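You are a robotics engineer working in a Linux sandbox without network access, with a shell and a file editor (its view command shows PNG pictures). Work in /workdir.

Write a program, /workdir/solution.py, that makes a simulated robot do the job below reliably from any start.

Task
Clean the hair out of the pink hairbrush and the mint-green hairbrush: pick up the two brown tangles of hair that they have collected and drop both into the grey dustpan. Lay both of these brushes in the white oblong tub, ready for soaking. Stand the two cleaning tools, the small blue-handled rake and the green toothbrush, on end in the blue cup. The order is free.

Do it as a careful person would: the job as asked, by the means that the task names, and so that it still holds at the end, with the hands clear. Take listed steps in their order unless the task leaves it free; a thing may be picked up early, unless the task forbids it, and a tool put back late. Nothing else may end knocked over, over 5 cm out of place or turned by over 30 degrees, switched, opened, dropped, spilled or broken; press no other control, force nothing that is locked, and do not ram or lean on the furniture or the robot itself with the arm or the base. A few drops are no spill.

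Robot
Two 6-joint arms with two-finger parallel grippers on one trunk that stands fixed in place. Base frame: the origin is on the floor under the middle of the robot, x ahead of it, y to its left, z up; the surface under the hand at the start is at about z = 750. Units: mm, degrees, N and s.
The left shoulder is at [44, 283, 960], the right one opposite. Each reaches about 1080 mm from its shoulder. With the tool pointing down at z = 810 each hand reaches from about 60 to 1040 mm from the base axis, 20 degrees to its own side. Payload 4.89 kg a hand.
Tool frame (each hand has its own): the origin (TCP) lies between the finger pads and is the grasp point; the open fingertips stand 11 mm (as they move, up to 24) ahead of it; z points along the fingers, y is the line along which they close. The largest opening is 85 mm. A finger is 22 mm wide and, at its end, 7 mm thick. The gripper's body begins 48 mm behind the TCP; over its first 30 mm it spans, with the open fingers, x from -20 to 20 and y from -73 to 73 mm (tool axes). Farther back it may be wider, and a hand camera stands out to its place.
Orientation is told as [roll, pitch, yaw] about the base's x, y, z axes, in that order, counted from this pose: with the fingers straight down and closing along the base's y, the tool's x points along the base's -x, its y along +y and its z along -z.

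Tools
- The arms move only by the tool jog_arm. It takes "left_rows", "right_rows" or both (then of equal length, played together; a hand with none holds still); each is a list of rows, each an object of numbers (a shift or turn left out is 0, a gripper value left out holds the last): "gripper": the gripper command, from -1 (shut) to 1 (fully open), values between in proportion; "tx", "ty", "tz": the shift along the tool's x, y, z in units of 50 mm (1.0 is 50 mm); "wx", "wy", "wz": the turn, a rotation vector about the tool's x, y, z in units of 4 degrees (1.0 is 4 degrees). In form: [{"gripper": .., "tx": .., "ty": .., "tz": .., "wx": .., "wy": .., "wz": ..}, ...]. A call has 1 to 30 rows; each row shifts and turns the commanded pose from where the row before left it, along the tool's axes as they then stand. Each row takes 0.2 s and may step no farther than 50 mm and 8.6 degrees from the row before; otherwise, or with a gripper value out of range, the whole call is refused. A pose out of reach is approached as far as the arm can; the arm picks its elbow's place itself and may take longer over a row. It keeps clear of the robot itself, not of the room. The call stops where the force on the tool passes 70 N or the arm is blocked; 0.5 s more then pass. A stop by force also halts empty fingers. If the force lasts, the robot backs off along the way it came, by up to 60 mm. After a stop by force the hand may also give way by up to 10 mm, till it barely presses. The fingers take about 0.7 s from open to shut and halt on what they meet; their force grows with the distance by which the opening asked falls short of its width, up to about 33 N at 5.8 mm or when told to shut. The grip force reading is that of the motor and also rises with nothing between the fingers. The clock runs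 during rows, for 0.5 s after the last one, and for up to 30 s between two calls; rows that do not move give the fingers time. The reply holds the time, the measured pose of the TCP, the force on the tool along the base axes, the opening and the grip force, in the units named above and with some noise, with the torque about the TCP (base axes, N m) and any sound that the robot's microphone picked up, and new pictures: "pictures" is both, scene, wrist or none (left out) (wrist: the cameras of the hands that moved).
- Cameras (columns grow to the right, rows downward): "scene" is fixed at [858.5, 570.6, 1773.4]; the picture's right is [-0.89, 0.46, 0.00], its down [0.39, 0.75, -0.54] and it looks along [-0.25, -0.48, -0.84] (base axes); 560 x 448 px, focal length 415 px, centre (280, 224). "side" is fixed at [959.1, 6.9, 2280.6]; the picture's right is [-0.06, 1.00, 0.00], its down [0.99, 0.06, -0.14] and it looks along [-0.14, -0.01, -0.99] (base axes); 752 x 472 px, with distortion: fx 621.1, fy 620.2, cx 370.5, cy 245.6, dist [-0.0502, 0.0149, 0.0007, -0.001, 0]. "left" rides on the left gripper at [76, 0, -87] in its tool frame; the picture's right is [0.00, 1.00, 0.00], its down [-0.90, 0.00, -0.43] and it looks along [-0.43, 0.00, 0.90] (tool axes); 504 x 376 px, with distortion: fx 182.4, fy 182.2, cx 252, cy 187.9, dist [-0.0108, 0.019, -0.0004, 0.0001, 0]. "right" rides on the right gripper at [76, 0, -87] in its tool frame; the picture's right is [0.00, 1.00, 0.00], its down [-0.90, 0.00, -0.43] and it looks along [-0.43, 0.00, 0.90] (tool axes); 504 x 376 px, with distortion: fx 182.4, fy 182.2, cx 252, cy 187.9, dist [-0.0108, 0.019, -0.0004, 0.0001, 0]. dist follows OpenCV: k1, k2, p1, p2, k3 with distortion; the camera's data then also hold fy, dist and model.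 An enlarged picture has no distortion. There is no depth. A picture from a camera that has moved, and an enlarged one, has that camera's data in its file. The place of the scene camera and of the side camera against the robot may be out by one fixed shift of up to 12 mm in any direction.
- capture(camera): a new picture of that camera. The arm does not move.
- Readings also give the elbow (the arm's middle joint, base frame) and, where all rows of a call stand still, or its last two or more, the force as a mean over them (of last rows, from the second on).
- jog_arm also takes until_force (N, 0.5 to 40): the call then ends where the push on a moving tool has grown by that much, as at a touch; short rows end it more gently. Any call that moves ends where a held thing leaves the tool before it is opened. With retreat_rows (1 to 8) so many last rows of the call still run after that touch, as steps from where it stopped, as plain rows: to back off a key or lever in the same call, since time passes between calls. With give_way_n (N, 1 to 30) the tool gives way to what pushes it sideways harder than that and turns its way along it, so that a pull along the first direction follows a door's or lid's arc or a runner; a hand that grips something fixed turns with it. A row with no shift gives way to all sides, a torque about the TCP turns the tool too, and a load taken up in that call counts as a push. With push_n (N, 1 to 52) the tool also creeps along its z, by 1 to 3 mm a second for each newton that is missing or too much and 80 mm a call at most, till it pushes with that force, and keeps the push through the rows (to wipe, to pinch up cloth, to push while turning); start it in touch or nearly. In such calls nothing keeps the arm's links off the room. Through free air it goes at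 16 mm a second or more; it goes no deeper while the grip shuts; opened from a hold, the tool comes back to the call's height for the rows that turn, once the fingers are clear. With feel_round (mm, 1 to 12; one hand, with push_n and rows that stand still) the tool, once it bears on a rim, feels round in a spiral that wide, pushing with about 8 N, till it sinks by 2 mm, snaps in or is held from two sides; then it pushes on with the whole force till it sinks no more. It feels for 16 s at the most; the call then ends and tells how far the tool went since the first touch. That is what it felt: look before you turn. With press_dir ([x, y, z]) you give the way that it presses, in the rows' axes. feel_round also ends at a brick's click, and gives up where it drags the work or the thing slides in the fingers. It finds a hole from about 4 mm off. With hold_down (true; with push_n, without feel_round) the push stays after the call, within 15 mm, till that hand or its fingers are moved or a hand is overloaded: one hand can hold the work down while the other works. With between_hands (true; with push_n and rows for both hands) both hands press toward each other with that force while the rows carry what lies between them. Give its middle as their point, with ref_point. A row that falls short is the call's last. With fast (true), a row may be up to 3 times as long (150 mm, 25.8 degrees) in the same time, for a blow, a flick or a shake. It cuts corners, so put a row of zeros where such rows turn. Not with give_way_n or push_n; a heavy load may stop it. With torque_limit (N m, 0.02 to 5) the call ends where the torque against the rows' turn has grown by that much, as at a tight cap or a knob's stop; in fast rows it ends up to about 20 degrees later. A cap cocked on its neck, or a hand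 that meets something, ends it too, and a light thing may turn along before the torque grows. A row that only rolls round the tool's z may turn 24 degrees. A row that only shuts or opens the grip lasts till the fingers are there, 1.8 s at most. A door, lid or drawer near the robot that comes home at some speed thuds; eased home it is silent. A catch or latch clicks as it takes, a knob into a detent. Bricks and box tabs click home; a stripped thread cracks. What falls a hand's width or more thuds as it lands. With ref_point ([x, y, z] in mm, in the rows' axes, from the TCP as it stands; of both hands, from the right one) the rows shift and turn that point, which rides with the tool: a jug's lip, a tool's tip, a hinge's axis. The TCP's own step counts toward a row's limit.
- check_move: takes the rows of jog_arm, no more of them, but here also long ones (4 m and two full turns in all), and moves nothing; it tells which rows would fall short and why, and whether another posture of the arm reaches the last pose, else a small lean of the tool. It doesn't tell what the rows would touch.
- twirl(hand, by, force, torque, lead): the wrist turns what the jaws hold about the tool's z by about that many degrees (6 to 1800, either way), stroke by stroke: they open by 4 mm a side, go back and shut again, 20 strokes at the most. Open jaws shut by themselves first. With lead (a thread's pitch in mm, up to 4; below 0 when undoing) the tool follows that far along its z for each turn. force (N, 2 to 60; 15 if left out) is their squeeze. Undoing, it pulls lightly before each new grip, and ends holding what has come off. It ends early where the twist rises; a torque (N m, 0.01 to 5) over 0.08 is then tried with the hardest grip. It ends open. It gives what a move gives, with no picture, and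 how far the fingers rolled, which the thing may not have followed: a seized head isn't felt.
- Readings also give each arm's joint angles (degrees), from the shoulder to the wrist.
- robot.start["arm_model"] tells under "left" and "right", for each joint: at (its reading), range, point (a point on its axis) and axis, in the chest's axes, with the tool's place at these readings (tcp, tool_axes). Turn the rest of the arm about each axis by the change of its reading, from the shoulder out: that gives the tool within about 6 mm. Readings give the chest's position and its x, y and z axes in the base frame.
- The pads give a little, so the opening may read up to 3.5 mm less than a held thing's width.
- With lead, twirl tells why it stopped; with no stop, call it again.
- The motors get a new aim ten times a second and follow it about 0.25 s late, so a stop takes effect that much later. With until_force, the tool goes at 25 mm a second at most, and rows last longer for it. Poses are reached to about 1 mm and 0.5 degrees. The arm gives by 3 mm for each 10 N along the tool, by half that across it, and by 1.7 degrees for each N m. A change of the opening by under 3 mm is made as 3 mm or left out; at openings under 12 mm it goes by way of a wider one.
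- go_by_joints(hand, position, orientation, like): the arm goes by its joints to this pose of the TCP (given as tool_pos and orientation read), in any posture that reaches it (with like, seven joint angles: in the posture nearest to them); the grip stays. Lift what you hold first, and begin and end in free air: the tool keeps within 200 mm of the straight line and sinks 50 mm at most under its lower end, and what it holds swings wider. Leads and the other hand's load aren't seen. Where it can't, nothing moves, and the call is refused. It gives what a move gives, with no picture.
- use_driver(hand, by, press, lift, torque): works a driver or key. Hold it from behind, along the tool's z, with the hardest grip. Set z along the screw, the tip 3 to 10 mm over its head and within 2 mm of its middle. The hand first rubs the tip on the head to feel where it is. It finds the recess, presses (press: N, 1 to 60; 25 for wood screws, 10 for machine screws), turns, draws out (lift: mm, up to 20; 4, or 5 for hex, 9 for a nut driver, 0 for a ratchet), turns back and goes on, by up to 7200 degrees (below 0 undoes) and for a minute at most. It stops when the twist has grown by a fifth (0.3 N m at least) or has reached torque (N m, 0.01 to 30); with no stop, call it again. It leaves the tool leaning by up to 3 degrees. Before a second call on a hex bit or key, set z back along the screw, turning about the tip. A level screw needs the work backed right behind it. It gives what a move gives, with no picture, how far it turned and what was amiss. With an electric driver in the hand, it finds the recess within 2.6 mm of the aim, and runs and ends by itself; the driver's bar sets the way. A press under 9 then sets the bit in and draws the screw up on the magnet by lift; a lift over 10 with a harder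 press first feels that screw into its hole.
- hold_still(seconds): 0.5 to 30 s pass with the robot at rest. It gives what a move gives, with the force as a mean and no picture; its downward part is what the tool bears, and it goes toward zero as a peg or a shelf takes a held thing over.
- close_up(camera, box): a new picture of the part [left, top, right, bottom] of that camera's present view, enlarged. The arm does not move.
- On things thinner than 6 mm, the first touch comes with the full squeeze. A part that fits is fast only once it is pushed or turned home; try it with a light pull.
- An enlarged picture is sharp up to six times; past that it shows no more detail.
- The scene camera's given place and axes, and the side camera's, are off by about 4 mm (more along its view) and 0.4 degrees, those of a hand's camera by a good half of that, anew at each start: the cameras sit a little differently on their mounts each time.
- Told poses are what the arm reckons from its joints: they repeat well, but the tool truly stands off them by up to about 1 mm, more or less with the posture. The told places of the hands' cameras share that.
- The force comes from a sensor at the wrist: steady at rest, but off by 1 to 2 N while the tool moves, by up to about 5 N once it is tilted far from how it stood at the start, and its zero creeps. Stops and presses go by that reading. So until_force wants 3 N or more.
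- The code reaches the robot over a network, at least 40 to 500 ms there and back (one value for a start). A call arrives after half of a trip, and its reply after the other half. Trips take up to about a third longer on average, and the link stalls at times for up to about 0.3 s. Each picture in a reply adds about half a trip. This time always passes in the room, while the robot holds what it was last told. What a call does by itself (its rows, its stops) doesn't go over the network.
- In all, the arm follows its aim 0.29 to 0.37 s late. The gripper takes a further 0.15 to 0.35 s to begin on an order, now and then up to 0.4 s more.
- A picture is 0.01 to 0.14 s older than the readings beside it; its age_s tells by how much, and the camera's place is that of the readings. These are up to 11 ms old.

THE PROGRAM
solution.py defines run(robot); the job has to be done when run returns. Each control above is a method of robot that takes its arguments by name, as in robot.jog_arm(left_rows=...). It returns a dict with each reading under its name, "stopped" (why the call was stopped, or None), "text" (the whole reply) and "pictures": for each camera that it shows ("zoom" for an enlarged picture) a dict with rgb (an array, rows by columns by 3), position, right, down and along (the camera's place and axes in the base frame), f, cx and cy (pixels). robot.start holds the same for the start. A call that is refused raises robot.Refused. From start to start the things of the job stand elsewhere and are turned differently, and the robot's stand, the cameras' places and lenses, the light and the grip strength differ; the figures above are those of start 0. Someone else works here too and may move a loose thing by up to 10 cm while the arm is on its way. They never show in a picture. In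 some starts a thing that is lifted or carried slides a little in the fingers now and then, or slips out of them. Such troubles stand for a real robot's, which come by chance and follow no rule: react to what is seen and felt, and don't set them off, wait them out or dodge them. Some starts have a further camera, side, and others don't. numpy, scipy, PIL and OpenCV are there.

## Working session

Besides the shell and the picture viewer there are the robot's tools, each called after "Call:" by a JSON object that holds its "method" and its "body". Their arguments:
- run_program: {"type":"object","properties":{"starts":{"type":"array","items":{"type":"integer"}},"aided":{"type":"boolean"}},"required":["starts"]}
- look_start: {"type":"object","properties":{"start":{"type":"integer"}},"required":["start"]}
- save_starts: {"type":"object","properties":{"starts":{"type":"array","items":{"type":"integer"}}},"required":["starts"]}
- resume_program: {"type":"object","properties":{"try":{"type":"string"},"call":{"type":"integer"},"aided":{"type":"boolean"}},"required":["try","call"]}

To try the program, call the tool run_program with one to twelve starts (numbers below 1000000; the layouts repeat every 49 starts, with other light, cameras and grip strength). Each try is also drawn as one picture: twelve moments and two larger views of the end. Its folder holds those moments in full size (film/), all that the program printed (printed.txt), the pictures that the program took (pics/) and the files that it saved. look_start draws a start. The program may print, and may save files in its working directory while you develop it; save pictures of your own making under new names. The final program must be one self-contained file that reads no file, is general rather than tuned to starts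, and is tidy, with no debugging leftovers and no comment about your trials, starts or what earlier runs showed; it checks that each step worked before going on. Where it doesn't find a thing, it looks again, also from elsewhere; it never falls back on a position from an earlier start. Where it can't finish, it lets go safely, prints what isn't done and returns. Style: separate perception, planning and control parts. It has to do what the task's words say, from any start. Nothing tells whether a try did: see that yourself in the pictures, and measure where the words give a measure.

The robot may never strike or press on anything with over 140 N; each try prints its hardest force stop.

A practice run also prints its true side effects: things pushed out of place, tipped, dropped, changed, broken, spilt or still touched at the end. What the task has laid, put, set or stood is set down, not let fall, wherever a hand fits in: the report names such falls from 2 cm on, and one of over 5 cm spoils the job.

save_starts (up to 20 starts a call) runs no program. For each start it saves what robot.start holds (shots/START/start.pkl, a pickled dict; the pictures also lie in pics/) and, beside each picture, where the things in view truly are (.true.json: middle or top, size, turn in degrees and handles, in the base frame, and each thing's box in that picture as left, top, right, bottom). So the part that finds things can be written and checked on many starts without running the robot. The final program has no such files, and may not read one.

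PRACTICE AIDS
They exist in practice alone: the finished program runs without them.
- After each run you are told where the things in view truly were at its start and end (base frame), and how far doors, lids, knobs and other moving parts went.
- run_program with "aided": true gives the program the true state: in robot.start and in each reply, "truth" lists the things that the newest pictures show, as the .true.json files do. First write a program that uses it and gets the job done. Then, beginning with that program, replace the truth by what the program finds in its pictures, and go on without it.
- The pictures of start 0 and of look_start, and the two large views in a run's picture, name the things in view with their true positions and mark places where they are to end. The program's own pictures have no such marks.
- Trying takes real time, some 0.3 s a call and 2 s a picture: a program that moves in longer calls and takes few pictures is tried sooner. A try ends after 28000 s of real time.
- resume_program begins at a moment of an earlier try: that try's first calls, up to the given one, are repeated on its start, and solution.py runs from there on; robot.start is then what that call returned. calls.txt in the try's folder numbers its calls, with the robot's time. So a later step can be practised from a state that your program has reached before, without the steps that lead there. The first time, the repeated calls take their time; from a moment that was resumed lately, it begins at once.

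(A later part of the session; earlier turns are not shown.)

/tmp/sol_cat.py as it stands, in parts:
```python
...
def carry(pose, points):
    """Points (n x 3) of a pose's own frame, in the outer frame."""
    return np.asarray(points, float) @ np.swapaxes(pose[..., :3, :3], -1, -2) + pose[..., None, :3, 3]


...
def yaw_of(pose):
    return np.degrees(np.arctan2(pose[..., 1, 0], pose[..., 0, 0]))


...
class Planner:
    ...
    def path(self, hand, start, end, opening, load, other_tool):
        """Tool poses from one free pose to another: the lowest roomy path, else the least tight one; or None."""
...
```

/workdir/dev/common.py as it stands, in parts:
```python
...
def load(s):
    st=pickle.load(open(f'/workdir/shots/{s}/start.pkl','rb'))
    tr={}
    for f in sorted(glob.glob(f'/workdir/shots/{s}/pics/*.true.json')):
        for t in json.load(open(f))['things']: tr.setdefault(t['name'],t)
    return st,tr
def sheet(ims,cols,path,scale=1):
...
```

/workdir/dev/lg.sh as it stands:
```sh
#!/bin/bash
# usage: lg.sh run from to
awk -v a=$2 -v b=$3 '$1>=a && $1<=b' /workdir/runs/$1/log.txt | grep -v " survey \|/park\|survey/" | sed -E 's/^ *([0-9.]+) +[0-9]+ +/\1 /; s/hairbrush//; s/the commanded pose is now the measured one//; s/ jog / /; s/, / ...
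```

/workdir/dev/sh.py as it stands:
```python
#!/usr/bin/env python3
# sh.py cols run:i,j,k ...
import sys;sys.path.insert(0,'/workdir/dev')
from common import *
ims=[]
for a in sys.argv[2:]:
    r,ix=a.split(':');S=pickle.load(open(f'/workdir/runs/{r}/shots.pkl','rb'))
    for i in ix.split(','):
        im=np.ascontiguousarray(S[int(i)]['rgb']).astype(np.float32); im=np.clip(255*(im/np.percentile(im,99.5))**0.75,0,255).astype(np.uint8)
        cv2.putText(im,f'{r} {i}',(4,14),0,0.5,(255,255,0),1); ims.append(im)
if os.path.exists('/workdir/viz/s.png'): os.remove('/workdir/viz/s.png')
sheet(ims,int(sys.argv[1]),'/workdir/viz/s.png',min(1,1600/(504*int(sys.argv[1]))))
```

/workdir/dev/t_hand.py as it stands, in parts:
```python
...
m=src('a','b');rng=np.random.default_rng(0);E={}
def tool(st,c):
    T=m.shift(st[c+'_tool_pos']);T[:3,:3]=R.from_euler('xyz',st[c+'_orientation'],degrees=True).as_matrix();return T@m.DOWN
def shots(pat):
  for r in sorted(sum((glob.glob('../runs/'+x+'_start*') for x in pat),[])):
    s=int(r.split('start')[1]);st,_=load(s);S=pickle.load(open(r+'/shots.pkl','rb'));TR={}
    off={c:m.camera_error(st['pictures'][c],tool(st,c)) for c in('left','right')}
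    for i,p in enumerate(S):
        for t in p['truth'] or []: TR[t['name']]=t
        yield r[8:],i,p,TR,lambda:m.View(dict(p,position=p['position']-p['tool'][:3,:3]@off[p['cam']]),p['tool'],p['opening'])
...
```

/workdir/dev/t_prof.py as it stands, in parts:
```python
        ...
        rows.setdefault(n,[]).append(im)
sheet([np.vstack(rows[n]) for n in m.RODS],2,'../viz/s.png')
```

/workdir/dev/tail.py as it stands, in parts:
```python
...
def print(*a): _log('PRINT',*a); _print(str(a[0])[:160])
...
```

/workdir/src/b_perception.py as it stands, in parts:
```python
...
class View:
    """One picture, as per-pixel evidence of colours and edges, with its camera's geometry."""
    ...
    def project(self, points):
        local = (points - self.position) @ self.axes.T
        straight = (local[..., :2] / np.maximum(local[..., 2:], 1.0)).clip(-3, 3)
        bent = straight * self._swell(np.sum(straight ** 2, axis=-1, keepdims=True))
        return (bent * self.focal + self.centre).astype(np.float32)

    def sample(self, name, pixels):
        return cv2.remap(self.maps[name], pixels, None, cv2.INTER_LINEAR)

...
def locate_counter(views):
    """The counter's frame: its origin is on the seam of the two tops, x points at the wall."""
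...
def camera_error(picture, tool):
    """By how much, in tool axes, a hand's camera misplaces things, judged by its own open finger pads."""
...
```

View /workdir/viz/s.png

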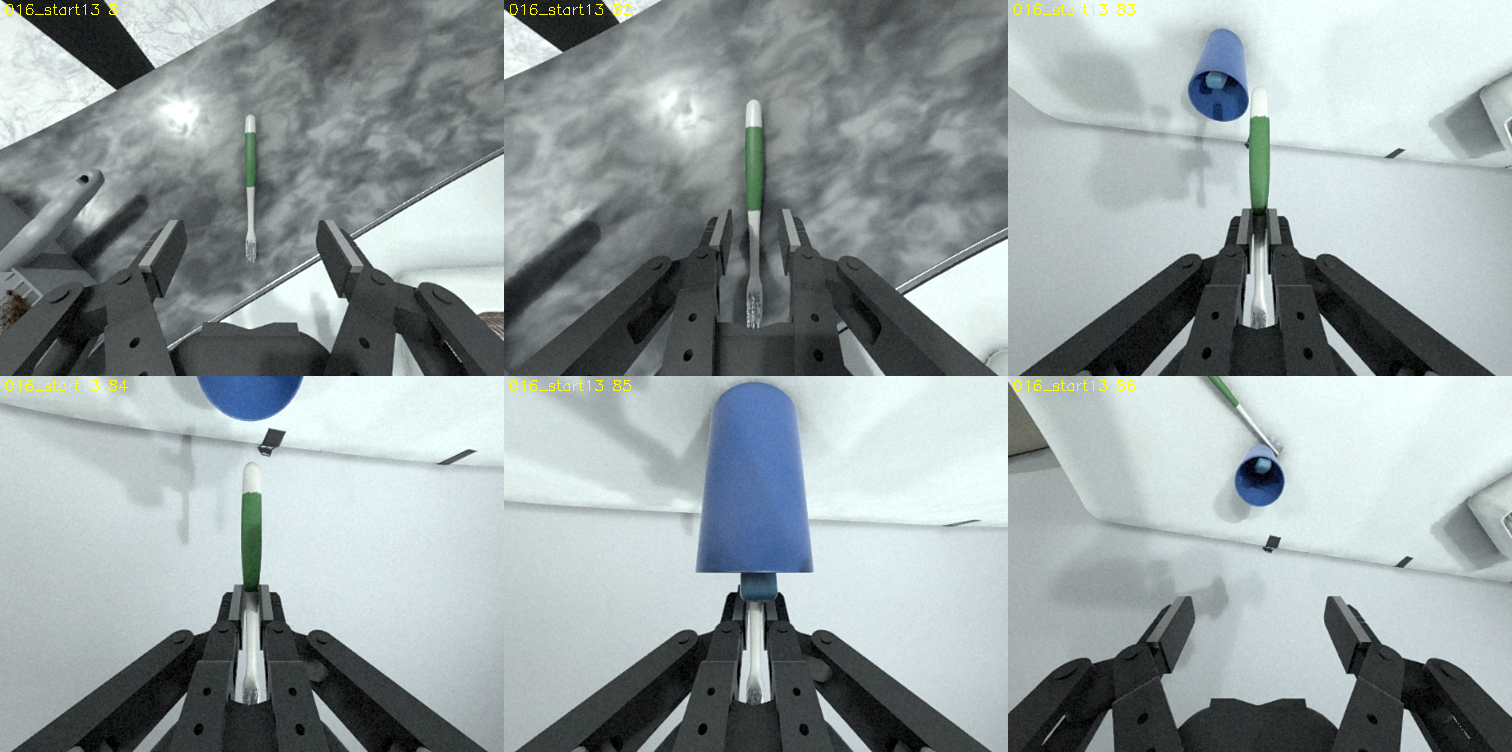

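```bash
cd /workdir/dev && grep -n "leave_in_cup" -A18 ../bak/v013/d_control.py | tail -28; grep -n "for_cup" -A3 ../bak/v013/c_planning.py | head -30; grep -n "TOOTHBRUSH: Rod" ../bak/v013/a_head.py; for s in 1 8 10; do echo == $s; grep -n "leave_in_cup" -A1 ../runs/016_start$s/log.txt | grep -v "close_up\|^--" | grep "jog\|TRUTH" | sed -E 's/put_down\/leave_in_cup//' | cut -c1-190; done
```

```text
472:            self.leave_in_cup(name, way)
473-            return
474-        laid = self.hands.tool(way.hand) @ self.load.pose
475-        self.let_go(way)
476-        self.scene.poses[name] = flat(*laid[:2, 3], yaw_of(laid))
477-        self.withdraw()
478-        self.hands.set_opening(way.hand, OPEN)
479-        self.refind(name, self.look(way.hand))
480-
481:    def leave_in_cup(self, name, way):
482-        """Let a tool go in the cup, back out from beside it, and see that it stands there."""
483-        if not self.scene.is_unmoved(self.look(way.hand), CUP):
484-            raise Setback("the cup has moved")
485-        self.let_go(way)
486-        self.scene.standing[name] = None
487-        back = self.hands.tool(way.hand) @ shift(0, 0, -110)
488-        self.way_in = way._replace(above=back, look=back)
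489-        self.withdraw()
490-        self.look_into_cup()
491-        if name not in self.scene.standing:
492-            raise Setback("it is not seen in the cup")
493-
494-
495-def run(robot):
496-    undone = Job(robot).run()
497-    print("Not done: " + ", ".join(undone) if undone else "The job is done.")
126:def rod_grasps(name, for_cup):
127-    """For each grip of a rod: the opening, tool poses in its frame with the fingertips down beside it, and costs."""
128-    rod = ROD[name]
129:    if for_cup:
130-        pitch, roll, spin = lattice((-28, -35, -45), [0], [180]).T
131-    else:
132-        pitch, roll, spin = lattice(range(-60, 61, 10), (0, -5, 5, -10, 10) if name in BRUSHES else [0], (0, 180)).T
--
136:    for rank, (x, width) in enumerate([rod.standing_grip] if for_cup else rod.grips):
137-        tips = np.array([x, 0, 0.3 if name in BRUSHES else -0.7])
138-        yield width + GRASP_SLACK, tips_at(orientations, tips, width + GRASP_SLACK), costs + 15 * rank
139-
--
353:    def _grasps(self, name, pose, hand, for_cup, like=None):
354-        """All the ways to grasp a rod at this pose with this hand, cheapest first."""
355-        boxes, found = self.obstacles(hand, (name, TANGLE)), []
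356:        for opening, grasps, costs in rod_grasps(name, for_cup):
357-            ways = approach(pose @ grasps, 25, 80)
358-            costs = costs + self._strain(hand, ways) + unlike(ways[:, 2], like)
359-            usable = np.isfinite(costs)
48:       TOOTHBRUSH: Rod(95, 4, ((18, 13), (-9, 10), (55, 14)), (-9, 10))}
== 1
196- 278.1  723       TRUTH brush-cleaning rake ([884.0, -268.0, 823.0], -115.0, 90)
197: 278.1  726 #140 jog l 1  [867.3, -257.3, 875.3] [0, -62, -30] w 43.7 F [2.5, -1.0, 0.0] 
198: 279.8  729 #141 jog l 8 /withdraw [783.1, -208.7, 927.1] [0, -62, -30] w 43.7 F [2.6, -0.8, -0.6] 
199: 282.0  736 #142 jog l 21 /look_into_cup/park [399.2, 639.4, 1169.1] [0, 0, 0] w 85.3 F [0.1, 0.4, -0.2] 
200: 287.1  741 #143 jog r 14 /look_into_cup [880.1, -269.1, 1070.5] [0, -20, 10] w 85.3 F [1.6, -0.3, 0.3] 
202- 290.6  742       TRUTH brush-cleaning rake ([878.0, -263.0, 808.0], -35.0, 113)
204: 290.6  746 #146 jog r 2 /look_into_cup [855.1, -193.7, 1059.3] [0, -10, 10] w 85.3 F [1.3, -0.3, -0.2] 
207: 292.9  752 #149 jog r 4 /look_into_cup [884.9, -347.4, 1061.6] [0, -10, 10] w 85.3 F [0.8, -0.5, -0.2] 
233- 326.1  819       TRUTH old toothbrush ([891.0, -277.0, 859.0], -56.0, 90)
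234: 326.1  822 #167 jog r 1  [877.2, -289.2, 877.8] [2, -62, 39] w 35.9 F [5.5, -1.9, -1.3] 
235: 327.7  827 #168 jog r 8 /withdraw [802.7, -352.7, 928.3] [2, -62, 39] w 35.9 F [5.7, -1.9, -1.8] 
236: 330.0  833 #169 jog r 9 /look_into_cup [916.4, -261.3, 1069.1] [0, -10, 10] w 85.3 F [1.0, 0.2, -0.2]  ('heard', 'thud')
238- 332.6  834       TRUTH old toothbrush ([1024.0, -314.0, 758.0], -105.0, 7)
240: 332.6  838 #172 jog r 3 /look_into_cup [854.3, -192.3, 1060.7] [0, -10, 10] w 85.3 F [1.3, -0.5, 0.2] 
243: 334.5  843 #175 jog r 4 /look_into_cup [882.5, -349.1, 1060.0] [0, -10, 11] w 85.3 F [0.8, 0.1, 0.0] 
== 8
233- 410.8 1049       TRUTH brush-cleaning rake ([975.0, -312.0, 824.0], -114.0, 90)
234: 410.8 1053 #168 jog r 1  [954.3, -311.3, 875.8] [0, -62, 0] w 44.2 F [0.9, -5.0, 0.0] 
235: 413.5 1057 #169 jog r 8 /withdraw [857.3, -312.0, 926.7] [0, -62, 0] w 44.2 F [0.7, -5.1, -0.6] 
236: 416.3 1061 #170 jog r 6 /look_into_cup [969.4, -312.1, 1071.2] [0, -20, 7] w 85.1 F [0.8, -1.7, -1.0] 
238- 418.6 1063       TRUTH brush-cleaning rake ([966.0, -314.0, 808.0], -3.0, 113)
240: 418.6 1068 #173 jog r 3 /look_into_cup [914.0, -239.1, 1053.6] [0, -20, 7] w 85.1 F [1.2, -2.4, -0.5] 
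243: 421.8 1075 #176 jog r 4 /look_into_cup [932.6, -396.7, 1055.2] [0, -20, 7] w 85.1 F [0.3, -1.1, -0.8] 
265- 458.0 1146       TRUTH old toothbrush ([985.0, -313.0, 863.0], 96.0, 90)
266: 458.0 1151 #192 jog r 1  [966.8, -312.8, 877.8] [1, -62, -1] w 36.5 F [0.0, -4.8, 0.3] 
267: 460.8 1157 #193 jog r 8 /withdraw [869.4, -312.9, 929.5] [1, -62, -1] w 36.5 F [0.7, -4.3, -0.5] 
268: 463.4 1162 #194 jog r 6 /look_into_cup [968.3, -312.5, 1071.9] [0, -20, 7] w 85.1 F [0.5, -1.2, -0.6]  ('heard', 'thud')
270- 465.8 1164       TRUTH old toothbrush ([889.0, -282.0, 758.0], 129.0, 0)
272: 465.8 1170 #197 jog r 3 /look_into_cup [913.7, -240.5, 1052.8] [0, -20, 6] w 85.1 F [0.6, -2.4, -0.4] 
275: 468.8 1177 #200 jog r 4 /look_into_cup [931.3, -398.6, 1054.4] [0, -20, 7] w 85.1 F [0.6, -1.5, -0.6] 
326- 554.3 1350       TRUTH old toothbrush ([982.0, -317.0, 863.0], 57.0, 90)
327: 554.3 1353 #234 jog r 1  [965.0, -310.0, 878.2] [0, -62, -20] w 36.5 F [-0.1, -5.5, -0.1] 
328: 556.8 1358 #235 jog r 8 /withdraw [874.2, -277.1, 929.7] [0, -62, -20] w 36.5 F [-0.1, -6.0, -0.6] 
329: 559.5 1362 #236 jog r 7 /look_into_cup [967.5, -313.5, 1071.2] [0, -20, 7] w 85.1 F [1.2, -2.0, -0.8]  ('heard', 'thud')
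331- 562.2 1364       TRUTH old toothbrush ([967.0, -235.0, 758.0], 59.0, 11)
333: 562.2 1368 #239 jog r 3 /look_into_cup [912.1, -240.0, 1054.3] [0, -20, 7] w 85.1 F [1.1, -2.1, 0.0] 
336: 565.4 1374 #242 jog r 4 /look_into_cup [928.9, -399.0, 1053.6] [0, -20, 7] w 85.1 F [1.0, -2.5, -0.5] 
== 10
205- 318.8  787       TRUTH brush-cleaning rake ([808.0, -353.0, 820.0], -180.0, 90)
206: 318.8  790 #145 jog l 1  [795.4, -337.9, 872.1] [0, -62, -50] w 44.0 F [1.5, 0.5, -0.6] 
207: 320.8  793 #146 jog l 8 /withdraw [733.7, -263.3, 924.4] [0, -62, -50] w 44.0 F [1.9, -0.9, -1.5] 
208: 323.1  800 #147 jog l 22 /look_into_cup/park [397.2, 639.3, 1169.1] [0, 0, 0] w 85.2 F [1.0, -0.1, 0.0] 
209: 328.4  807 #148 jog r 13 /look_into_cup [879.6, -349.4, 1058.7] [0, 0, 5] w 85.2 F [-0.3, -0.9, -0.4] 
211- 332.7  808       TRUTH brush-cleaning rake ([805.0, -345.0, 808.0], -51.0, 113)
213: 332.7  813 #151 jog r 3 /look_into_cup [822.0, -271.7, 1060.2] [0, 0, 5] w 85.2 F [0.6, 0.4, -0.5] 
216: 335.6  818 #154 jog r 4 /look_into_cup [835.8, -431.6, 1060.4] [0, 0, 5] w 85.2 F [-0.7, 0.5, -0.8] 
260- 396.3  952       TRUTH old toothbrush ([815.0, -359.0, 864.0], -142.0, 90)
261: 396.3  956 #187 jog l 1  [803.4, -345.5, 878.3] [1, -62, -51] w 36.4 F [1.4, -0.1, -0.6] 
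262: 398.3  961 #188 jog l 8 /withdraw [741.3, -270.7, 930.0] [1, -62, -51] w 36.4 F [1.6, 0.2, -0.8] 
263: 400.6  971 #189 jog l 22 /look_into_cup/park [397.7, 638.8, 1171.8] [0, 0, 0] w 85.2 F [0.9, 1.3, -0.1]  ('heard', 'thud')
264: 406.0  977 #190 jog r 13 /look_into_cup [879.6, -346.9, 1058.2] [0, 0, 5] w 84.8 F [-0.4, 0.6, -0.5] 
266- 409.6  979       TRUTH old toothbrush ([692.0, -155.0, 758.0], 104.0, 0)
268: 409.6  983 #193 jog r 3 /look_into_cup [822.3, -270.5, 1060.4] [0, 0, 5] w 84.8 F [0.2, 0.0, -0.3] 
271: 411.7  990 #196 jog r 4 /look_into_cup [836.4, -430.9, 1059.5] [0, 0, 5] w 84.8 F [0.7, 0.5, -0.7] 
326- 486.7 1168       TRUTH old toothbrush ([813.0, -364.0, 861.0], 172.0, 91)
327: 486.7 1171 #232 jog r 1  [796.3, -369.2, 877.5] [-1, -62, 21] w 36.4 F [-0.7, -1.5, -1.0] 
328: 488.5 1177 #233 jog r 8 /withdraw [705.1, -402.2, 929.2] [-1, -62, 21] w 36.4 F [-1.5, -0.9, 0.1] 
329: 490.9 1183 #234 jog r 10 /look_into_cup [880.7, -342.5, 1059.2] [0, 0, 6] w 85.2 F [0.2, 0.2, -0.5] 
331- 493.9 1184       TRUTH old toothbrush ([756.0, -335.0, 758.0], -91.0, 0)
333: 493.9 1188 #237 jog r 3 /look_into_cup [822.9, -268.4, 1060.9] [0, 0, 6] w 85.2 F [-0.6, 0.0, 0.2] 
336: 496.0 1194 #240 jog r 4 /look_into_cup [837.4, -428.2, 1060.4] [0, 0, 5] w 85.2 F [-0.4, -0.3, -0.4] 
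```

```bash
cd /workdir && cat > solution.py <<'EOF'
def run(robot):
    def show(tag):
        r=robot.capture(camera="right")
        for t in r.get("truth") or []:
            if 'tooth' in t['name'] or 'rake' in t['name']: print(tag,t['name'],t.get('centre'),t.get('yaw'),t.get('tilt'))
    robot.jog_arm(right_rows=[{"gripper":36/42.5-1}]); show('open')
    robot.jog_arm(right_rows=[{"tz":-0.275}]*3); show('back41')
    robot.jog_arm(right_rows=[{"tz":-0.275}]*5); show('back110')
    robot.jog_arm(right_rows=[{"gripper":1}]); show('wide')
EOF
```

```text
(no output)
```

Call:
{"method": "resume_program", "body": {"try": "016_start13", "call": 212, "aided": true}}

```text
start 13: the program ran to its end; ended at 433 s after 8 calls; force stops 0; side effects: none; picture: runs/017_start13/film.png
truly, at the start (base frame, mm): round hair tangle middle [794.0, -132.0, 781.0]; dustpan middle [575.0, -130.0, 782.0], turned -75.0 degrees; long hair tangle middle [966.0, 21.0, 794.0]; pink hairbrush middle [886.0, -138.0, 764.0], turned 175.0 degrees; soaking tub top [927.0, 347.0, 753.0], turned 65.0 degrees; mint hairbrush middle [998.0, 24.0, 764.0], turned -166.0 degrees; brush-cleaning rake middle [509.0, 291.0, 757.0], turned 134.0 degrees; plastic cup middle [946.0, -240.0, 800.0], turned 177.0 degrees; old toothbrush middle [667.0, 165.0, 758.0], turned 22.0 degrees; soaking tub middle [927.0, 347.0, 787.0], turned 65.0 degrees
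truly, at the end (base frame, mm): round hair tangle middle [543.0, -193.0, 760.0]; dustpan middle [575.0, -130.0, 782.0], turned -75.0 degrees; long hair tangle middle [616.0, -148.0, 759.0]; pink hairbrush middle [903.0, 359.0, 768.0], turned -118.0 degrees; soaking tub top [927.0, 347.0, 753.0], turned 65.0 degrees; mint hairbrush middle [963.0, 333.0, 768.0], turned -114.0 degrees; brush-cleaning rake middle [936.0, -236.0, 808.0], turned -10.0 degrees; plastic cup middle [946.0, -241.0, 800.0], turned 175.0 degrees; old toothbrush middle [860.0, -324.0, 757.0], turned 168.0 degrees; top right table drawer middle [606.0, -144.0, 619.0], slid to 0.0 (shut 0.0, open 344.0)
truly, parts that move: top right table drawer slides from 0 (shut) to 344 (open) mm: 0 at the start, 0 to 0 on the way, 0 at the end; centre table drawer slides from 0 (shut) to 344 (open) mm: 0 at the start, 0 to 0 on the way, 0 at the end
open brush-cleaning rake [936.0, -241.0, 808.0] 6.0 112
open old toothbrush [942.0, -251.0, 845.0] -148.0 106
back41 brush-cleaning rake [936.0, -242.0, 808.0] 5.0 112
back41 old toothbrush [926.0, -257.0, 856.0] -169.0 114
back110 brush-cleaning rake [936.0, -236.0, 808.0] -10.0 111
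back110 old toothbrush [887.0, -266.0, 835.0] -177.0 132
wide brush-cleaning rake [936.0, -236.0, 808.0] -10.0 111
wide old toothbrush [860.0, -324.0, 757.0] 168.0 84
```

```bash
cd /workdir && ls runs/017_start13/pics | tail; python3 -c "
import sys;sys.path.insert(0,'dev')
from common import *
import glob
fs=sorted(glob.glob('runs/017_start13/pics/*right.png'))[-4:]
ims=[cv2.imread(f)[...,::-1].copy() for f in fs]
sheet(ims,2,'viz/s.png',1.3)
"
```

```text
247_right.json
247_right.png
250_right.json
250_right.png
252_right.json
252_right.png
254_right.json
254_right.png
256_right.json
256_right.png
```

View /workdir/viz/s.png

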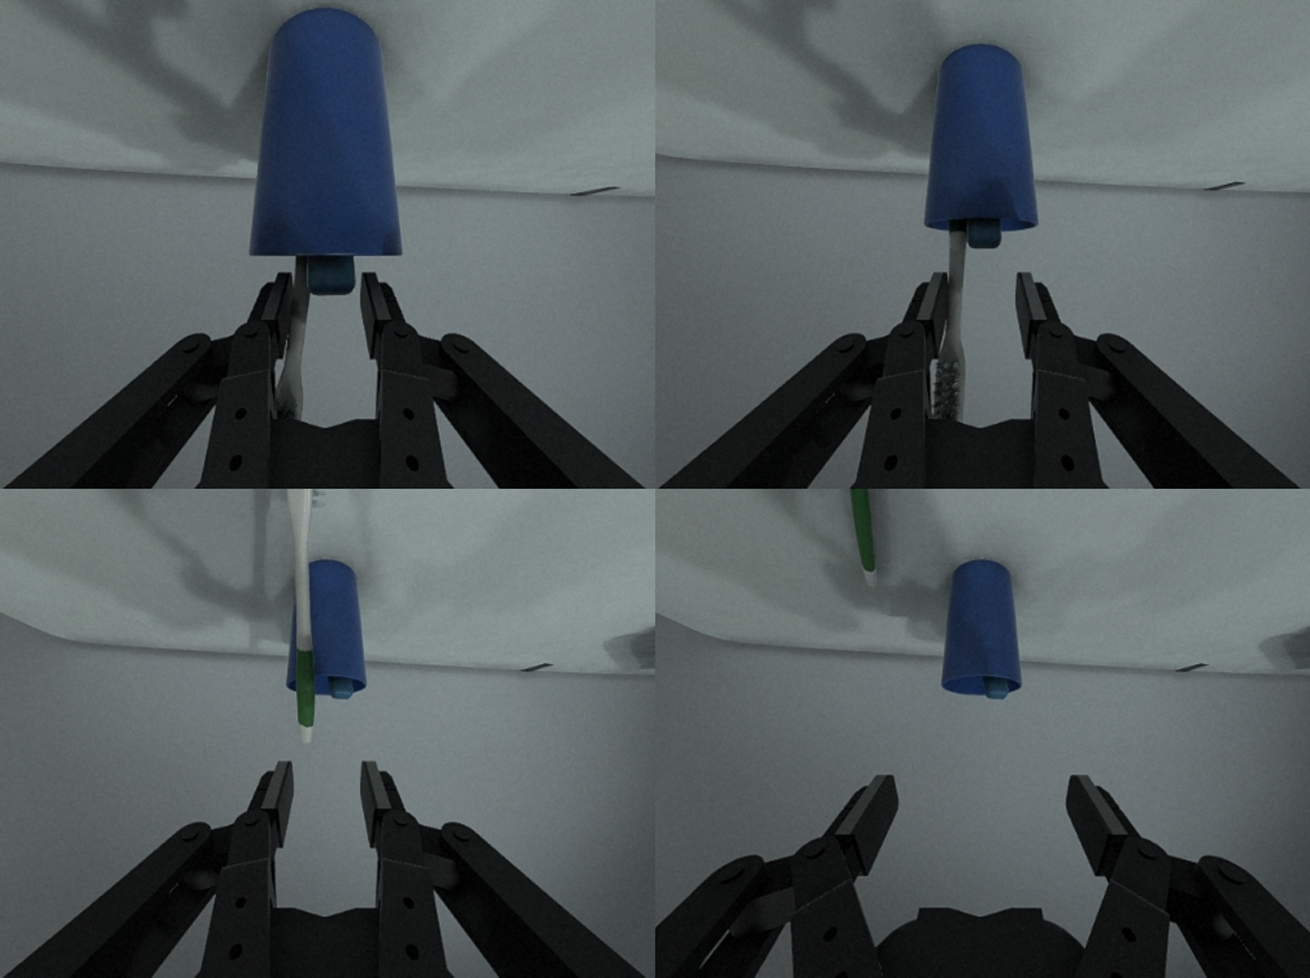

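```bash
cd /workdir/dev && grep -n "PRINT" ../runs/016_start23/log.txt | head; grep -n "toothbrush" ../runs/016_start23/log.txt | cut -c1-150 | head -40
```

```text
39:  49.5  120 PRINT hair tangle: it stayed behind
278: 390.2  944 PRINT toothbrush: the toothbrush is no longer where it was
333: 462.2 1132 PRINT toothbrush: the toothbrush was not found
388: 533.0 1312 PRINT toothbrush: the toothbrush was not found
443: 605.9 1471 PRINT toothbrush: the toothbrush was not found
498: 676.6 1608 PRINT toothbrush: the toothbrush was not found
553: 747.5 1763 PRINT toothbrush: the toothbrush was not found
609: 821.5 1932 PRINT toothbrush: the toothbrush was not found
666: 902.5 2113 PRINT Not done: toothbrush
16:   7.9   38       locate toothbrush [516. 315. 750.] -83 score 0.89 err 2.0 -1.2 -0.1
55:  68.6  168       locate toothbrush [516. 314. 750.] -83 score 0.83 err 2.3 -1.7 -0.3
259: 366.9  877       locate toothbrush [515. 318. 750.] -84 score 0.89 err -1.3 -1.9 -0.9
267: 379.7  902       TRUTH old toothbrush ([658.0, -280.0, 852.0], 31.0, 4)
270: 382.2  908       TRUTH old toothbrush ([657.0, -282.0, 800.0], 31.0, 4)
276: 390.2  943       TRUTH old toothbrush ([608.0, -458.0, 409.0], 3.0, 78)
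277: 390.2  944       locate toothbrush [ 738. -240.  750.] -91 score 0.28 err -141.2 -210.9 86.1
278: 390.2  944 PRINT toothbrush: the toothbrush is no longer where it was
293: 402.5  988       locate toothbrush [1143.  497.  750.] 90 score 0.29 err -584.1 -925.5 -92.6
295: 402.5  989       locate toothbrush [741. -74. 750.] 90 score 0.29 err -152.9 -376.6 -92.6
296: 402.5  990       locate toothbrush [ 735. -393.  750.] -89 score 0.37 err -130.2 -58.1 88.3
297: 402.5  992       locate toothbrush [657. 381. 750.] 150 score 0.31 err -92.4 -835.3 -33.0
298: 402.5  994       locate toothbrush [694. 381. 750.] -30 score 0.29 err -129.4 -833.0 147.5
309: 428.1 1044       locate toothbrush [ 740. -314.  750.] 90 score 0.28 err -139.8 -137.2 -92.6
310: 428.1 1056       propped toothbrush [ 740. -386.  751.] -93 pitch -12 score 0.29 err -135.6 -64.6 84.4
320: 445.9 1092       locate toothbrush [ 740. -320.  750.] 91 score 0.27 err -138.6 -130.4 -92.4
321: 445.9 1101       propped toothbrush [ 743. -317.  742.] 90 pitch 1 score 0.28 err -141.8 -133.5 -93.0
333: 462.2 1132 PRINT toothbrush: the toothbrush was not found
348: 474.4 1174       locate toothbrush [657. 382. 750.] 149 score 0.31 err -92.9 -836.0 -34.1
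350: 474.4 1175       locate toothbrush [1138.  102.  750.] -91 score 0.27 err -558.4 -531.0 86.3
351: 474.4 1177       locate toothbrush [ 524. -369.  750.] 177 score 0.33 err 79.3 -93.4 -6.0
352: 474.4 1178       locate toothbrush [660. 380. 750.] -31 score 0.31 err -95.9 -834.5 146.2
353: 474.4 1179       locate toothbrush [1146.  234.  750.] 89 score 0.28 err -573.3 -663.4 -94.2
364: 497.9 1226       locate toothbrush [ 577. -291.  750.] 0 score 0.21 err 22.6 -168.1 176.8
365: 497.9 1236       propped toothbrush [ 738. -398.  749.] 103 pitch -16 score 0.28 err -133.2 -53.5 -80.2
375: 515.6 1271       locate toothbrush [ 739. -383.  750.] -90 score 0.28 err -135.2 -68.1 86.6
376: 515.6 1280       propped toothbrush [ 743. -317.  742.] 89 pitch 3 score 0.28 err -142.1 -133.3 -94.0
388: 533.0 1312 PRINT toothbrush: the toothbrush was not found
403: 545.2 1351       locate toothbrush [ 740. -403.  750.] -90 score 0.31 err -134.3 -48.4 87.1
405: 545.2 1352       locate toothbrush [ 972. -577.  750.] 127 score 0.28 err -356.9 137.8 -56.1
406: 545.2 1353       locate toothbrush [ 737. -389.  750.] -91 score 0.38 err -132.2 -62.5 86.0
407: 545.2 1354       locate toothbrush [657. 381. 750.] 149 score 0.30 err -93.2 -834.8 -33.7
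408: 545.2 1354       locate toothbrush [1150.  321.  750.] -93 score 0.27 err -581.8 -749.3 83.7
419: 571.6 1399       locate toothbrush [ 741. -321.  750.] 90 score 0.28 err -139.7 -129.4 -92.6
420: 571.6 1408       propped toothbrush [ 741. -381.  747.] -92 pitch -12 score 0.29 err -136.6 -70.1 84.6
430: 588.6 1437       locate toothbrush [ 740. -218.  750.] -90 score 0.27 err -144.1 -233.2 86.7
431: 588.6 1447       propped toothbrush [ 743. -379.  742.] 92 pitch -3 score 0.28 err -138.7 -71.9 -91.2
443: 605.9 1471 PRINT toothbrush: the toothbrush was not found
458: 618.1 1502       locate toothbrush [1143.  527.  750.] -90 score 0.30 err -585.4 -955.9 86.7
460: 618.1 1503       locate toothbrush [ 957. -600.  750.] 130 score 0.27 err -341.2 160.6 -52.7
```

```bash
cd /workdir/dev && grep -n "PRINT" ../runs/016_start5/log.txt | head -5; grep -v PRINT ../runs/016_start5/log.txt | tail -22 | cut -c1-170; cat t_plan.py
```

```text
175: 235.4  643 PRINT rake: no free path
176: 235.4  643 PRINT survey: no free path
177: 235.4  643 PRINT toothbrush: no free path
178: 235.4  643 PRINT survey: no free path
179: 235.4  643 PRINT toothbrush: no free path
 208.5  587 #108 jog r 4 pick_up/home_in [379.3, 107.3, 877.0] [0, 28, 60] w 85.0 F [1.2, 0.2, 1.0] 
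 210.8  588 #109 capture right pick_up/home_in shot 36
 210.8  589       locate rake [341.  39. 750.] -119 score 0.94 err -0.9 1.8 0.9
 210.8  591 #110 close_up right pick_up/home_in shot 37
 210.8  591       locate rake [341.  38. 750.] -119 score 1.12 err -0.5 2.0 0.9
 210.8  595 #111 jog r 5 pick_up/home_in/hover [367.0, 83.5, 801.1] [0, 28, 61] w 39.9 F [0.7, 0.1, 1.2] 
 213.8  596 #112 capture right pick_up/home_in shot 38
 213.8  601 #113 jog r 6 pick_up/feel [366.6, 84.4, 776.2] [0, 28, 61] w 39.9 F [2.2, 0.9, 0.3] 
 216.4  604 #114 jog r 1 pick_up [366.7, 84.4, 776.7] [0, 28, 61] w 17.8 F [2.6, 0.9, 1.4] 
 217.7  609 #115 jog r 7 pick_up/withdraw [379.1, 106.9, 876.4] [0, 28, 61] w 17.8 F [1.1, 0.4, 0.5] 
 219.7  616 #116 jog r 12 put_down/home_in [591.2, -277.1, 1006.8] [0, -40, 0] w 17.8 F [-0.8, 0.2, 0.2] 
 223.2  617 #117 capture right put_down/home_in shot 39
 223.2  617       TRUTH brush-cleaning rake ([590.0, -277.0, 950.0], -180.0, 68)
 223.2  617       locate cup [ 650. -321.  750.] 0 score 1.04 err 0.7 1.7 -0.0
 223.2  621 #118 jog r 4 put_down/home_in/hover [629.5, -321.5, 989.1] [0, -62, 0] w 17.8 F [-1.7, 0.4, -0.9] 
 225.2  622 #119 capture right put_down/home_in shot 40
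 225.2  622       TRUTH brush-cleaning rake ([649.0, -322.0, 935.0], -165.0, 89)
 225.2  635 #120 jog r 25 put_down/feel [629.5, -321.1, 872.2] [0, -62, 0] w 17.8 F [-1.7, -0.4, -0.2] 
 231.3  636 #121 capture right put_down/leave_in_cup shot 41
 231.3  636       TRUTH brush-cleaning rake ([649.0, -322.0, 818.0], -158.0, 90)
 231.3  640 #122 jog r 1 put_down/leave_in_cup [629.5, -321.1, 872.4] [0, -62, 0] w 44.1 F [-2.0, -0.6, 0.0] 
 233.1  643 #123 jog r 8 put_down/leave_in_cup/withdraw [532.4, -320.6, 924.1] [0, -62, 0] w 44.1 F [-1.5, 0.0, -0.1] 
from common import *
import time,sys
m=src('a','b','c')
def scene_of(s):
    st,tr=load(s); sc=m.Scene()
    for n,k in NAMES.items():
        c=tr[k].get('centre',tr[k].get('top')); sc.poses[n]=m.flat(c[0],c[1],tr[k]['yaw']+180*(n=='toothbrush'))
    sc.counter,score=m.locate_counter([m.View(st['pictures'][c]) for c in('left','right','side') if c in st['pictures']])
    sc.tangles=[m.Tangle(np.array(tr['round hair tangle']['centre']),m.PINK),m.Tangle(np.array(tr['long hair tangle']['centre']),m.MINT)]
    return st,sc
def d(w): return 'None' if w is None else '%s t%d c%d'%(w.hand[0],np.degrees(np.arccos(-w.touch[2,2].clip(-1,1))).round(),w.cost)
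def hair(P,sc,o):
    for t in sc.tangles:
        h=P.hold(t.support); w=P.pinch(t,0,*([[m.other_hand(h.hand)],None,[h.touch]] if h else []))
        x=t.support[:4]+' %4d %4d '%tuple(t.point[:2])+d(w)+(' hold '+d(h) if w else ' DRAG '+d(P.drag(t.support)[0]))
        if h:
            if P.path(w.hand,m.PARKED[w.hand],w.look,85,None,h.touch) is None: x+=' NOPATH1'
            if P.path(h.hand,h.look,m.PARKED[h.hand],85,None,w.look) is None: x+=' NOPATH2'
        o.append(x)
def rods(P,sc,o):
    sc.tangles=[]
    for n in m.RODS:
        g=P.goal(n); w=P.grasp(n,g); x=n[:4]+' '
        if not w:
            r=P.relay(n,g)
            if r:
                w=P.grasp(n,r); x+='relay '+d(w)+' '; held=m.inverse(w.touch)@sc.poses.pop(n); rel=P.release(m.Load(n,held,w),r)
                if P.path(w.hand,w.look,rel.look,20,m.carry(held,m.skin(n)),m.PARKED[m.other_hand(w.hand)]) is None: x+=' NOPATH'
                sc.poses[n]=m.moved(r.poses[0],-2*m.UP); w=P.grasp(n,g)
            else: x+='DRAG '+d(P.drag(n)[0])+' '
        if w:
            held=m.inverse(w.touch)@sc.poses[n]; rel=P.release(m.Load(n,held,w),g); x+=d(w)+'>'+d(rel)[2:]
            del sc.poses[n]
            if P.path(w.hand,w.look,rel.look,20,m.carry(held,m.skin(n)),m.PARKED[m.other_hand(w.hand)]) is None: x+=' NOPATH'
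            if n in m.BRUSHES: q=rel.touch@held; sc.poses[n]=m.flat(*q[:2,3],m.yaw_of(q))
            else: sc.standing[n]=None
        else: del sc.poses[n]
        o.append(x)
if __name__=='__main__':
  for s in map(int,sys.argv[2:]) if sys.argv[2:] else range(35):
    st,sc=scene_of(s); P=m.Planner(st,sc); o=[]; t0=time.time()
    if 'h' in sys.argv[1]: hair(P,sc,o)
    if 'r' in sys.argv[1]: rods(P,sc,o)
    print(s,' | '.join(o),'%.0fs'%(time.time()-t0),flush=True)
```

```bash
cd /workdir/dev && ./lg.sh 016_start23 366 392 170; grep -n "shot" ../runs/016_start23/log.txt | awk '$2>375 && $2<391' | awk '{print $NF}' | tr '\n' ','; python3 sh.py 3 016_start23:$(grep "shot" ../runs/016_start23/log.txt | awk '$1>375 && $1<391' | awk '{print $NF}' | paste -sd,),0,1,2
```

```text
366.9 #182 capture right pick_up shot 74
366.9 locate toothbrush [515. 318. 750.] -84 score 0.89 err -1.3 -1.9 -0.9
366.9 #183 r 5 pick_up/hover [516.8 300.3 798.3] [0 0 96] w 34.8 F [0.1 0.4 0.7] 
369.2 #184 capture right pick_up shot 75
369.2 #185 r 6 pick_up/feel [516.4 300.6 773.7] [0 0 96] w 34.8 F [-0.2 0.3 0.3] 
371.8 #186 r 1 pick_up [516.3 300.5 774.2] [0 0 96] w 14.3 F [-1.2 0.6 2.4] 
373.3 #187 r 7 pick_up/withdraw [517.0 299.8 878.1] [0 0 96] w 14.3 F [1.0 0.8 0.1] 
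375.4 #188 r 14 put_down [645.2 -286.9 868.1] [0 0 30] w 14.1 F [0.0 0.7 0.6] 
379.7 #189 capture right put_down shot 76
379.7 TRUTH old toothbrush ([658.0 -280.0 852.0] 31.0 4)
379.7 #190 r 3 put_down/hover [644.5 -289.0 816.3] [0 0 30] w 14.1 F [-0.3 0.4 0.0] 
382.2 #191 capture right put_down shot 77
382.2 TRUTH old toothbrush ([657.0 -282.0 800.0] 31.0 4)
382.2 #192 r 9 put_down/feel [644.1 -287.9 776.0] [0 0 30] w 14.1 F [-0.3 -0.4 1.1] 
385.1 #193 r 1 put_down [644.2 -287.9 775.9] [0 0 30] w 39.6 F [-0.5 -0.3 1.2]  ('heard' 'thud')
386.6 #194 r 7 put_down/withdraw [644.6 -288.9 870.8] [0 0 30] w 39.6 F [-0.2 0.7 -0.2] 
388.7 #195 r 1 put_down [644.8 -288.8 871.1] [0 0 30] w 85.1 F [-0.2 0.7 0.1] 
390.2 #196 capture right put_down shot 78
390.2 TRUTH old toothbrush ([608.0 -458.0 409.0] 3.0 78)
390.2 locate toothbrush [ 738. -240.  750.] -91 score 0.28 err -141.2 -210.9 86.1
390.2 PRINT toothbrush: the toothbrush is no longer where it was
76,77,78,
```

View /workdir/viz/s.png

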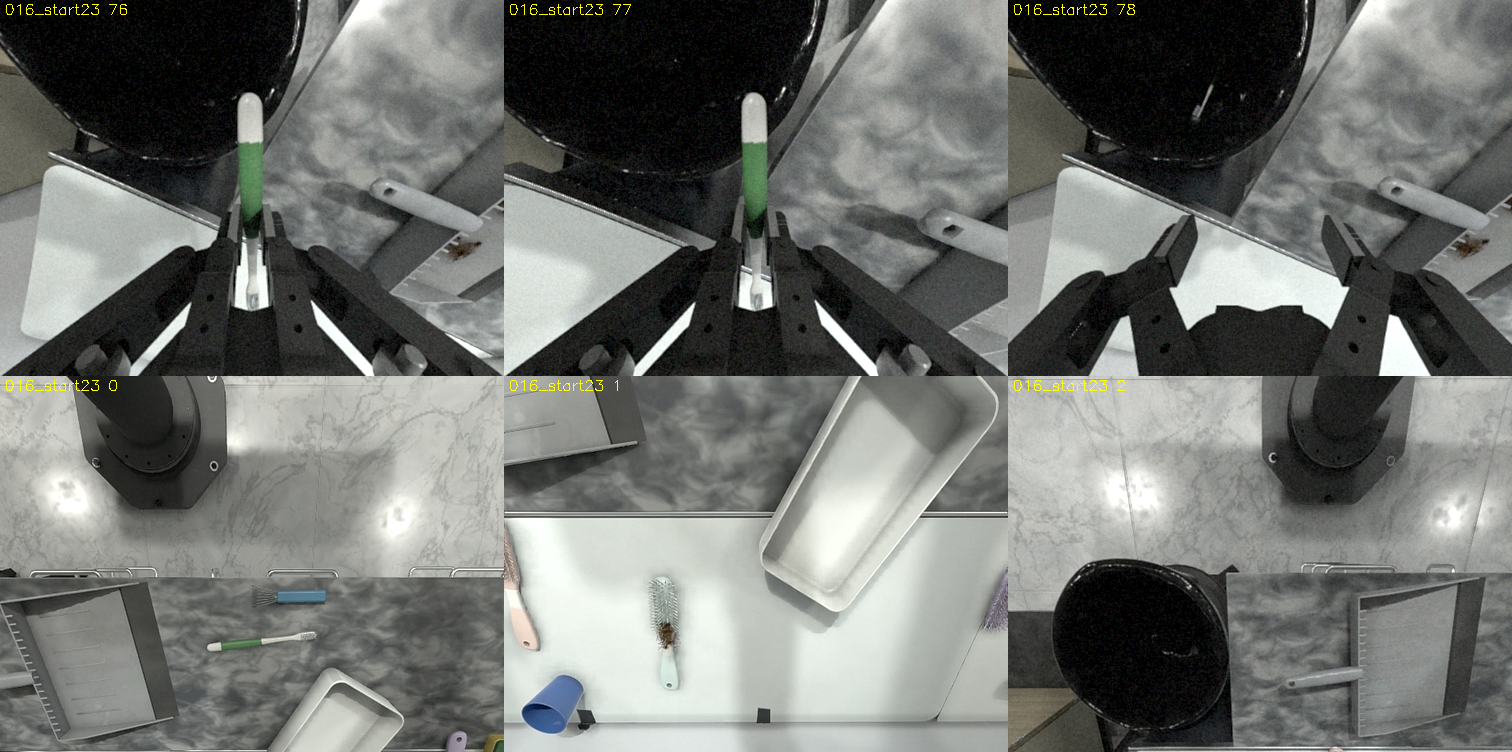

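```bash
cd /workdir/dev && cat common.py t_hand.py | head -70; python3 -c "
from common import *
st,tr=load(23); print(list(tr))
"
```

```text
import pickle, json, glob, numpy as np, cv2, os
def load(s):
    st=pickle.load(open(f'/workdir/shots/{s}/start.pkl','rb'))
    tr={}
    for f in sorted(glob.glob(f'/workdir/shots/{s}/pics/*.true.json')):
        for t in json.load(open(f))['things']: tr.setdefault(t['name'],t)
    return st,tr
def sheet(ims,cols,path,scale=1):
    h=max(i.shape[0] for i in ims); w=max(i.shape[1] for i in ims)
    rows=(len(ims)+cols-1)//cols
    o=np.zeros((rows*h,cols*w,3),np.uint8)
    for k,i in enumerate(ims):
        if i.ndim==2: i=np.dstack([i]*3)
        o[k//cols*h:k//cols*h+i.shape[0],k%cols*w:k%cols*w+i.shape[1]]=i
    if scale!=1: o=cv2.resize(o,None,fx=scale,fy=scale,interpolation=cv2.INTER_AREA if scale<1 else cv2.INTER_CUBIC)
    cv2.imwrite(path,o[...,::-1])
def proj(p,X):
    d=np.asarray(X,float)-p['position']; z=d@p['along']
    return np.stack([p['cx']+p['f']*(d@p['right'])/z,p['cy']+p['f']*(d@p['down'])/z],-1)
def rect(p,c,yaw,z,L,W,res):
    a=np.radians(yaw); u,v=np.meshgrid(np.arange(-L,L+1e-6,res),np.arange(W,-W-1e-6,-res))
    X=np.dstack([c[0]+u*np.cos(a)-v*np.sin(a),c[1]+u*np.sin(a)+v*np.cos(a),np.full(u.shape,z)])
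    m=(proj(p,X)-0.5).astype(np.float32)
    im=p['rgb'].astype(np.float32); im=im/np.median(im.reshape(-1,3)/(im.mean(2).reshape(-1,1)+1e-3),0)
    ok=cv2.remap(np.ones(im.shape[:2],np.float32),m,None,cv2.INTER_LINEAR)
    return cv2.remap(im,m,None,cv2.INTER_CUBIC),ok
def grid(im,L,W,res,step=10):
    im=np.clip(im,0,255).astype(np.uint8).copy()
    for x in range(-L//step*step,L+1,step):
        for y in range(-W//step*step,W+1,step):
            cv2.circle(im,(int(round((x+L)/res)),int(round((W-y)/res))),2 if x%50==0 and y%50==0 else 0,(255,255,0) if (x or y) else (255,0,0),-1)
    return im
NAMES={'pink hairbrush':'pink hairbrush','mint hairbrush':'mint hairbrush','rake':'brush-cleaning rake','toothbrush':'old toothbrush','tub':'soaking tub','dustpan':'dustpan','cup':'plastic cup'}
def src(*parts):
    import types
    m=types.ModuleType('sol')
    code=''.join(open(f).read() for f in sorted(glob.glob('/workdir/src/*.py')) if not parts or os.path.basename(f)[0] in parts)
    open('/tmp/sol_cat.py','w').write(code)
    exec(compile(code,'/tmp/sol_cat.py','exec'),m.__dict__); return m
def err(m,n,pose,t):
    c=t.get('centre',t.get('top')); d=(m.inverse(m.flat(c[0],c[1],t['yaw'] if n!='cup' else 0))@pose)
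    per={'tub':180,'cup':1e-9}.get(n,360)
    return d[0,3],d[1,3],(m.yaw_of(d)+per/2)%per-per/2
from common import *
from scipy.spatial.transform import Rotation as R
import time
m=src('a','b');rng=np.random.default_rng(0);E={}
def tool(st,c):
    T=m.shift(st[c+'_tool_pos']);T[:3,:3]=R.from_euler('xyz',st[c+'_orientation'],degrees=True).as_matrix();return T@m.DOWN
def shots(pat):
  for r in sorted(sum((glob.glob('../runs/'+x+'_start*') for x in pat),[])):
    s=int(r.split('start')[1]);st,_=load(s);S=pickle.load(open(r+'/shots.pkl','rb'));TR={}
    off={c:m.camera_error(st['pictures'][c],tool(st,c)) for c in('left','right')}
    for i,p in enumerate(S):
        for t in p['truth'] or []: TR[t['name']]=t
        yield r[8:],i,p,TR,lambda:m.View(dict(p,position=p['position']-p['tool'][:3,:3]@off[p['cam']]),p['tool'],p['opening'])
if __name__=='__main__':
  for r,i,p,TR,V in shots(['012']):
    if p['tag'] in('put_down/home_in','put_down/descend'):
        _,n,held=p['load'];v=V();T=p['tool'];o=[];H=m.ROD[n].half_length;ends=[(-H,0,0),(H,0,0)]
        pv=m.shift(0,0,18)
        for a,sw in((0,0),(8,0),(-8,0),(25,0),(-25,0),(0,10),(0,-10),(0,25)):
            f=m.fit_in_hand(v,n,T,pv@m.turn('y',sw)@m.inverse(pv)@held@m.shift(a,0,0))
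            o.append(np.linalg.norm(m.carry(f.pose,ends)-m.carry(held,ends),axis=1).max())
            if not a and not sw: s0=f.score
        print(r[4:],i,n[:4],'head' if held[0,0]>0 else 'tail','%.2f'%s0,np.round(o).astype(int),round(TR[NAMES[n]]['tilt']-np.degrees(np.arccos((T@held)[2,2].clip(-1,1)))))
['round hair tangle', 'dustpan', 'long hair tangle', 'pink hairbrush', 'soaking tub', 'mint hairbrush', 'brush-cleaning rake', 'plastic cup', 'old toothbrush']
```

```bash
cd /workdir/dev && cat > t_counter.py <<'EOF'
from t_hand import *
import sys
def surveys():
    done=set()
    for r in sorted(glob.glob('../runs/01[0-9]_start*')+glob.glob('../runs/00[6-9]_start*'),reverse=True):
        s=int(r.split('start')[1])
        if s in done or not os.path.exists(r+'/shots.pkl'): continue
        S=pickle.load(open(r+'/shots.pkl','rb'))[:4]
        if len(S)<4 or any('survey' not in p['tag'] or 'tool' not in p for p in S): continue
        done.add(s); st,_=load(s)
        off={c:m.camera_error(st['pictures'][c],tool(st,c)) for c in('left','right')}
        yield s,[dict(p,position=p['position']-p['tool'][:3,:3]@off[p['cam']]) for p in S]
if __name__=='__main__':
    A=sorted(surveys(),key=lambda a:a[0]); pickle.dump(A,open('/tmp/surveys.pkl','wb')); ims=[]
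    for s,S in A:
        V=[m.View(p,p['tool'],p['opening']) for p in S]
        c,sc=m.locate_counter(V)
        x,y=np.meshgrid(np.arange(-400,450,4.),np.arange(-800,800,4.),indexing='ij')
        P=m.carry(c,np.dstack([x,y,0*x]).reshape(-1,3)).reshape(x.shape+(3,))
        o=0;w=0
        for p,v in zip(S,V):
            px=v.project(P);k=v.sample('seen',px)[...,None]; im=p['rgb'].astype(np.float32)
            o=o+k*cv2.remap(255*(im/np.percentile(im,99.5))**.7,px,None,1);w=w+k
        im=np.clip(o/np.maximum(w,1),0,255).astype(np.uint8); cv2.putText(im,'%d x%d %d'%(s,c[0,3],m.yaw_of(c)),(2,12),0,.45,(255,255,0))
        for t in range(0,400,25): im[-6:,t]=(255,0,0)
        im[-14:,200]=(255,0,0); ims.append(im)
    sheet(ims,4,'../viz/s.png'); print(len(ims))
EOF
python3 t_counter.py
```

```text
16
```

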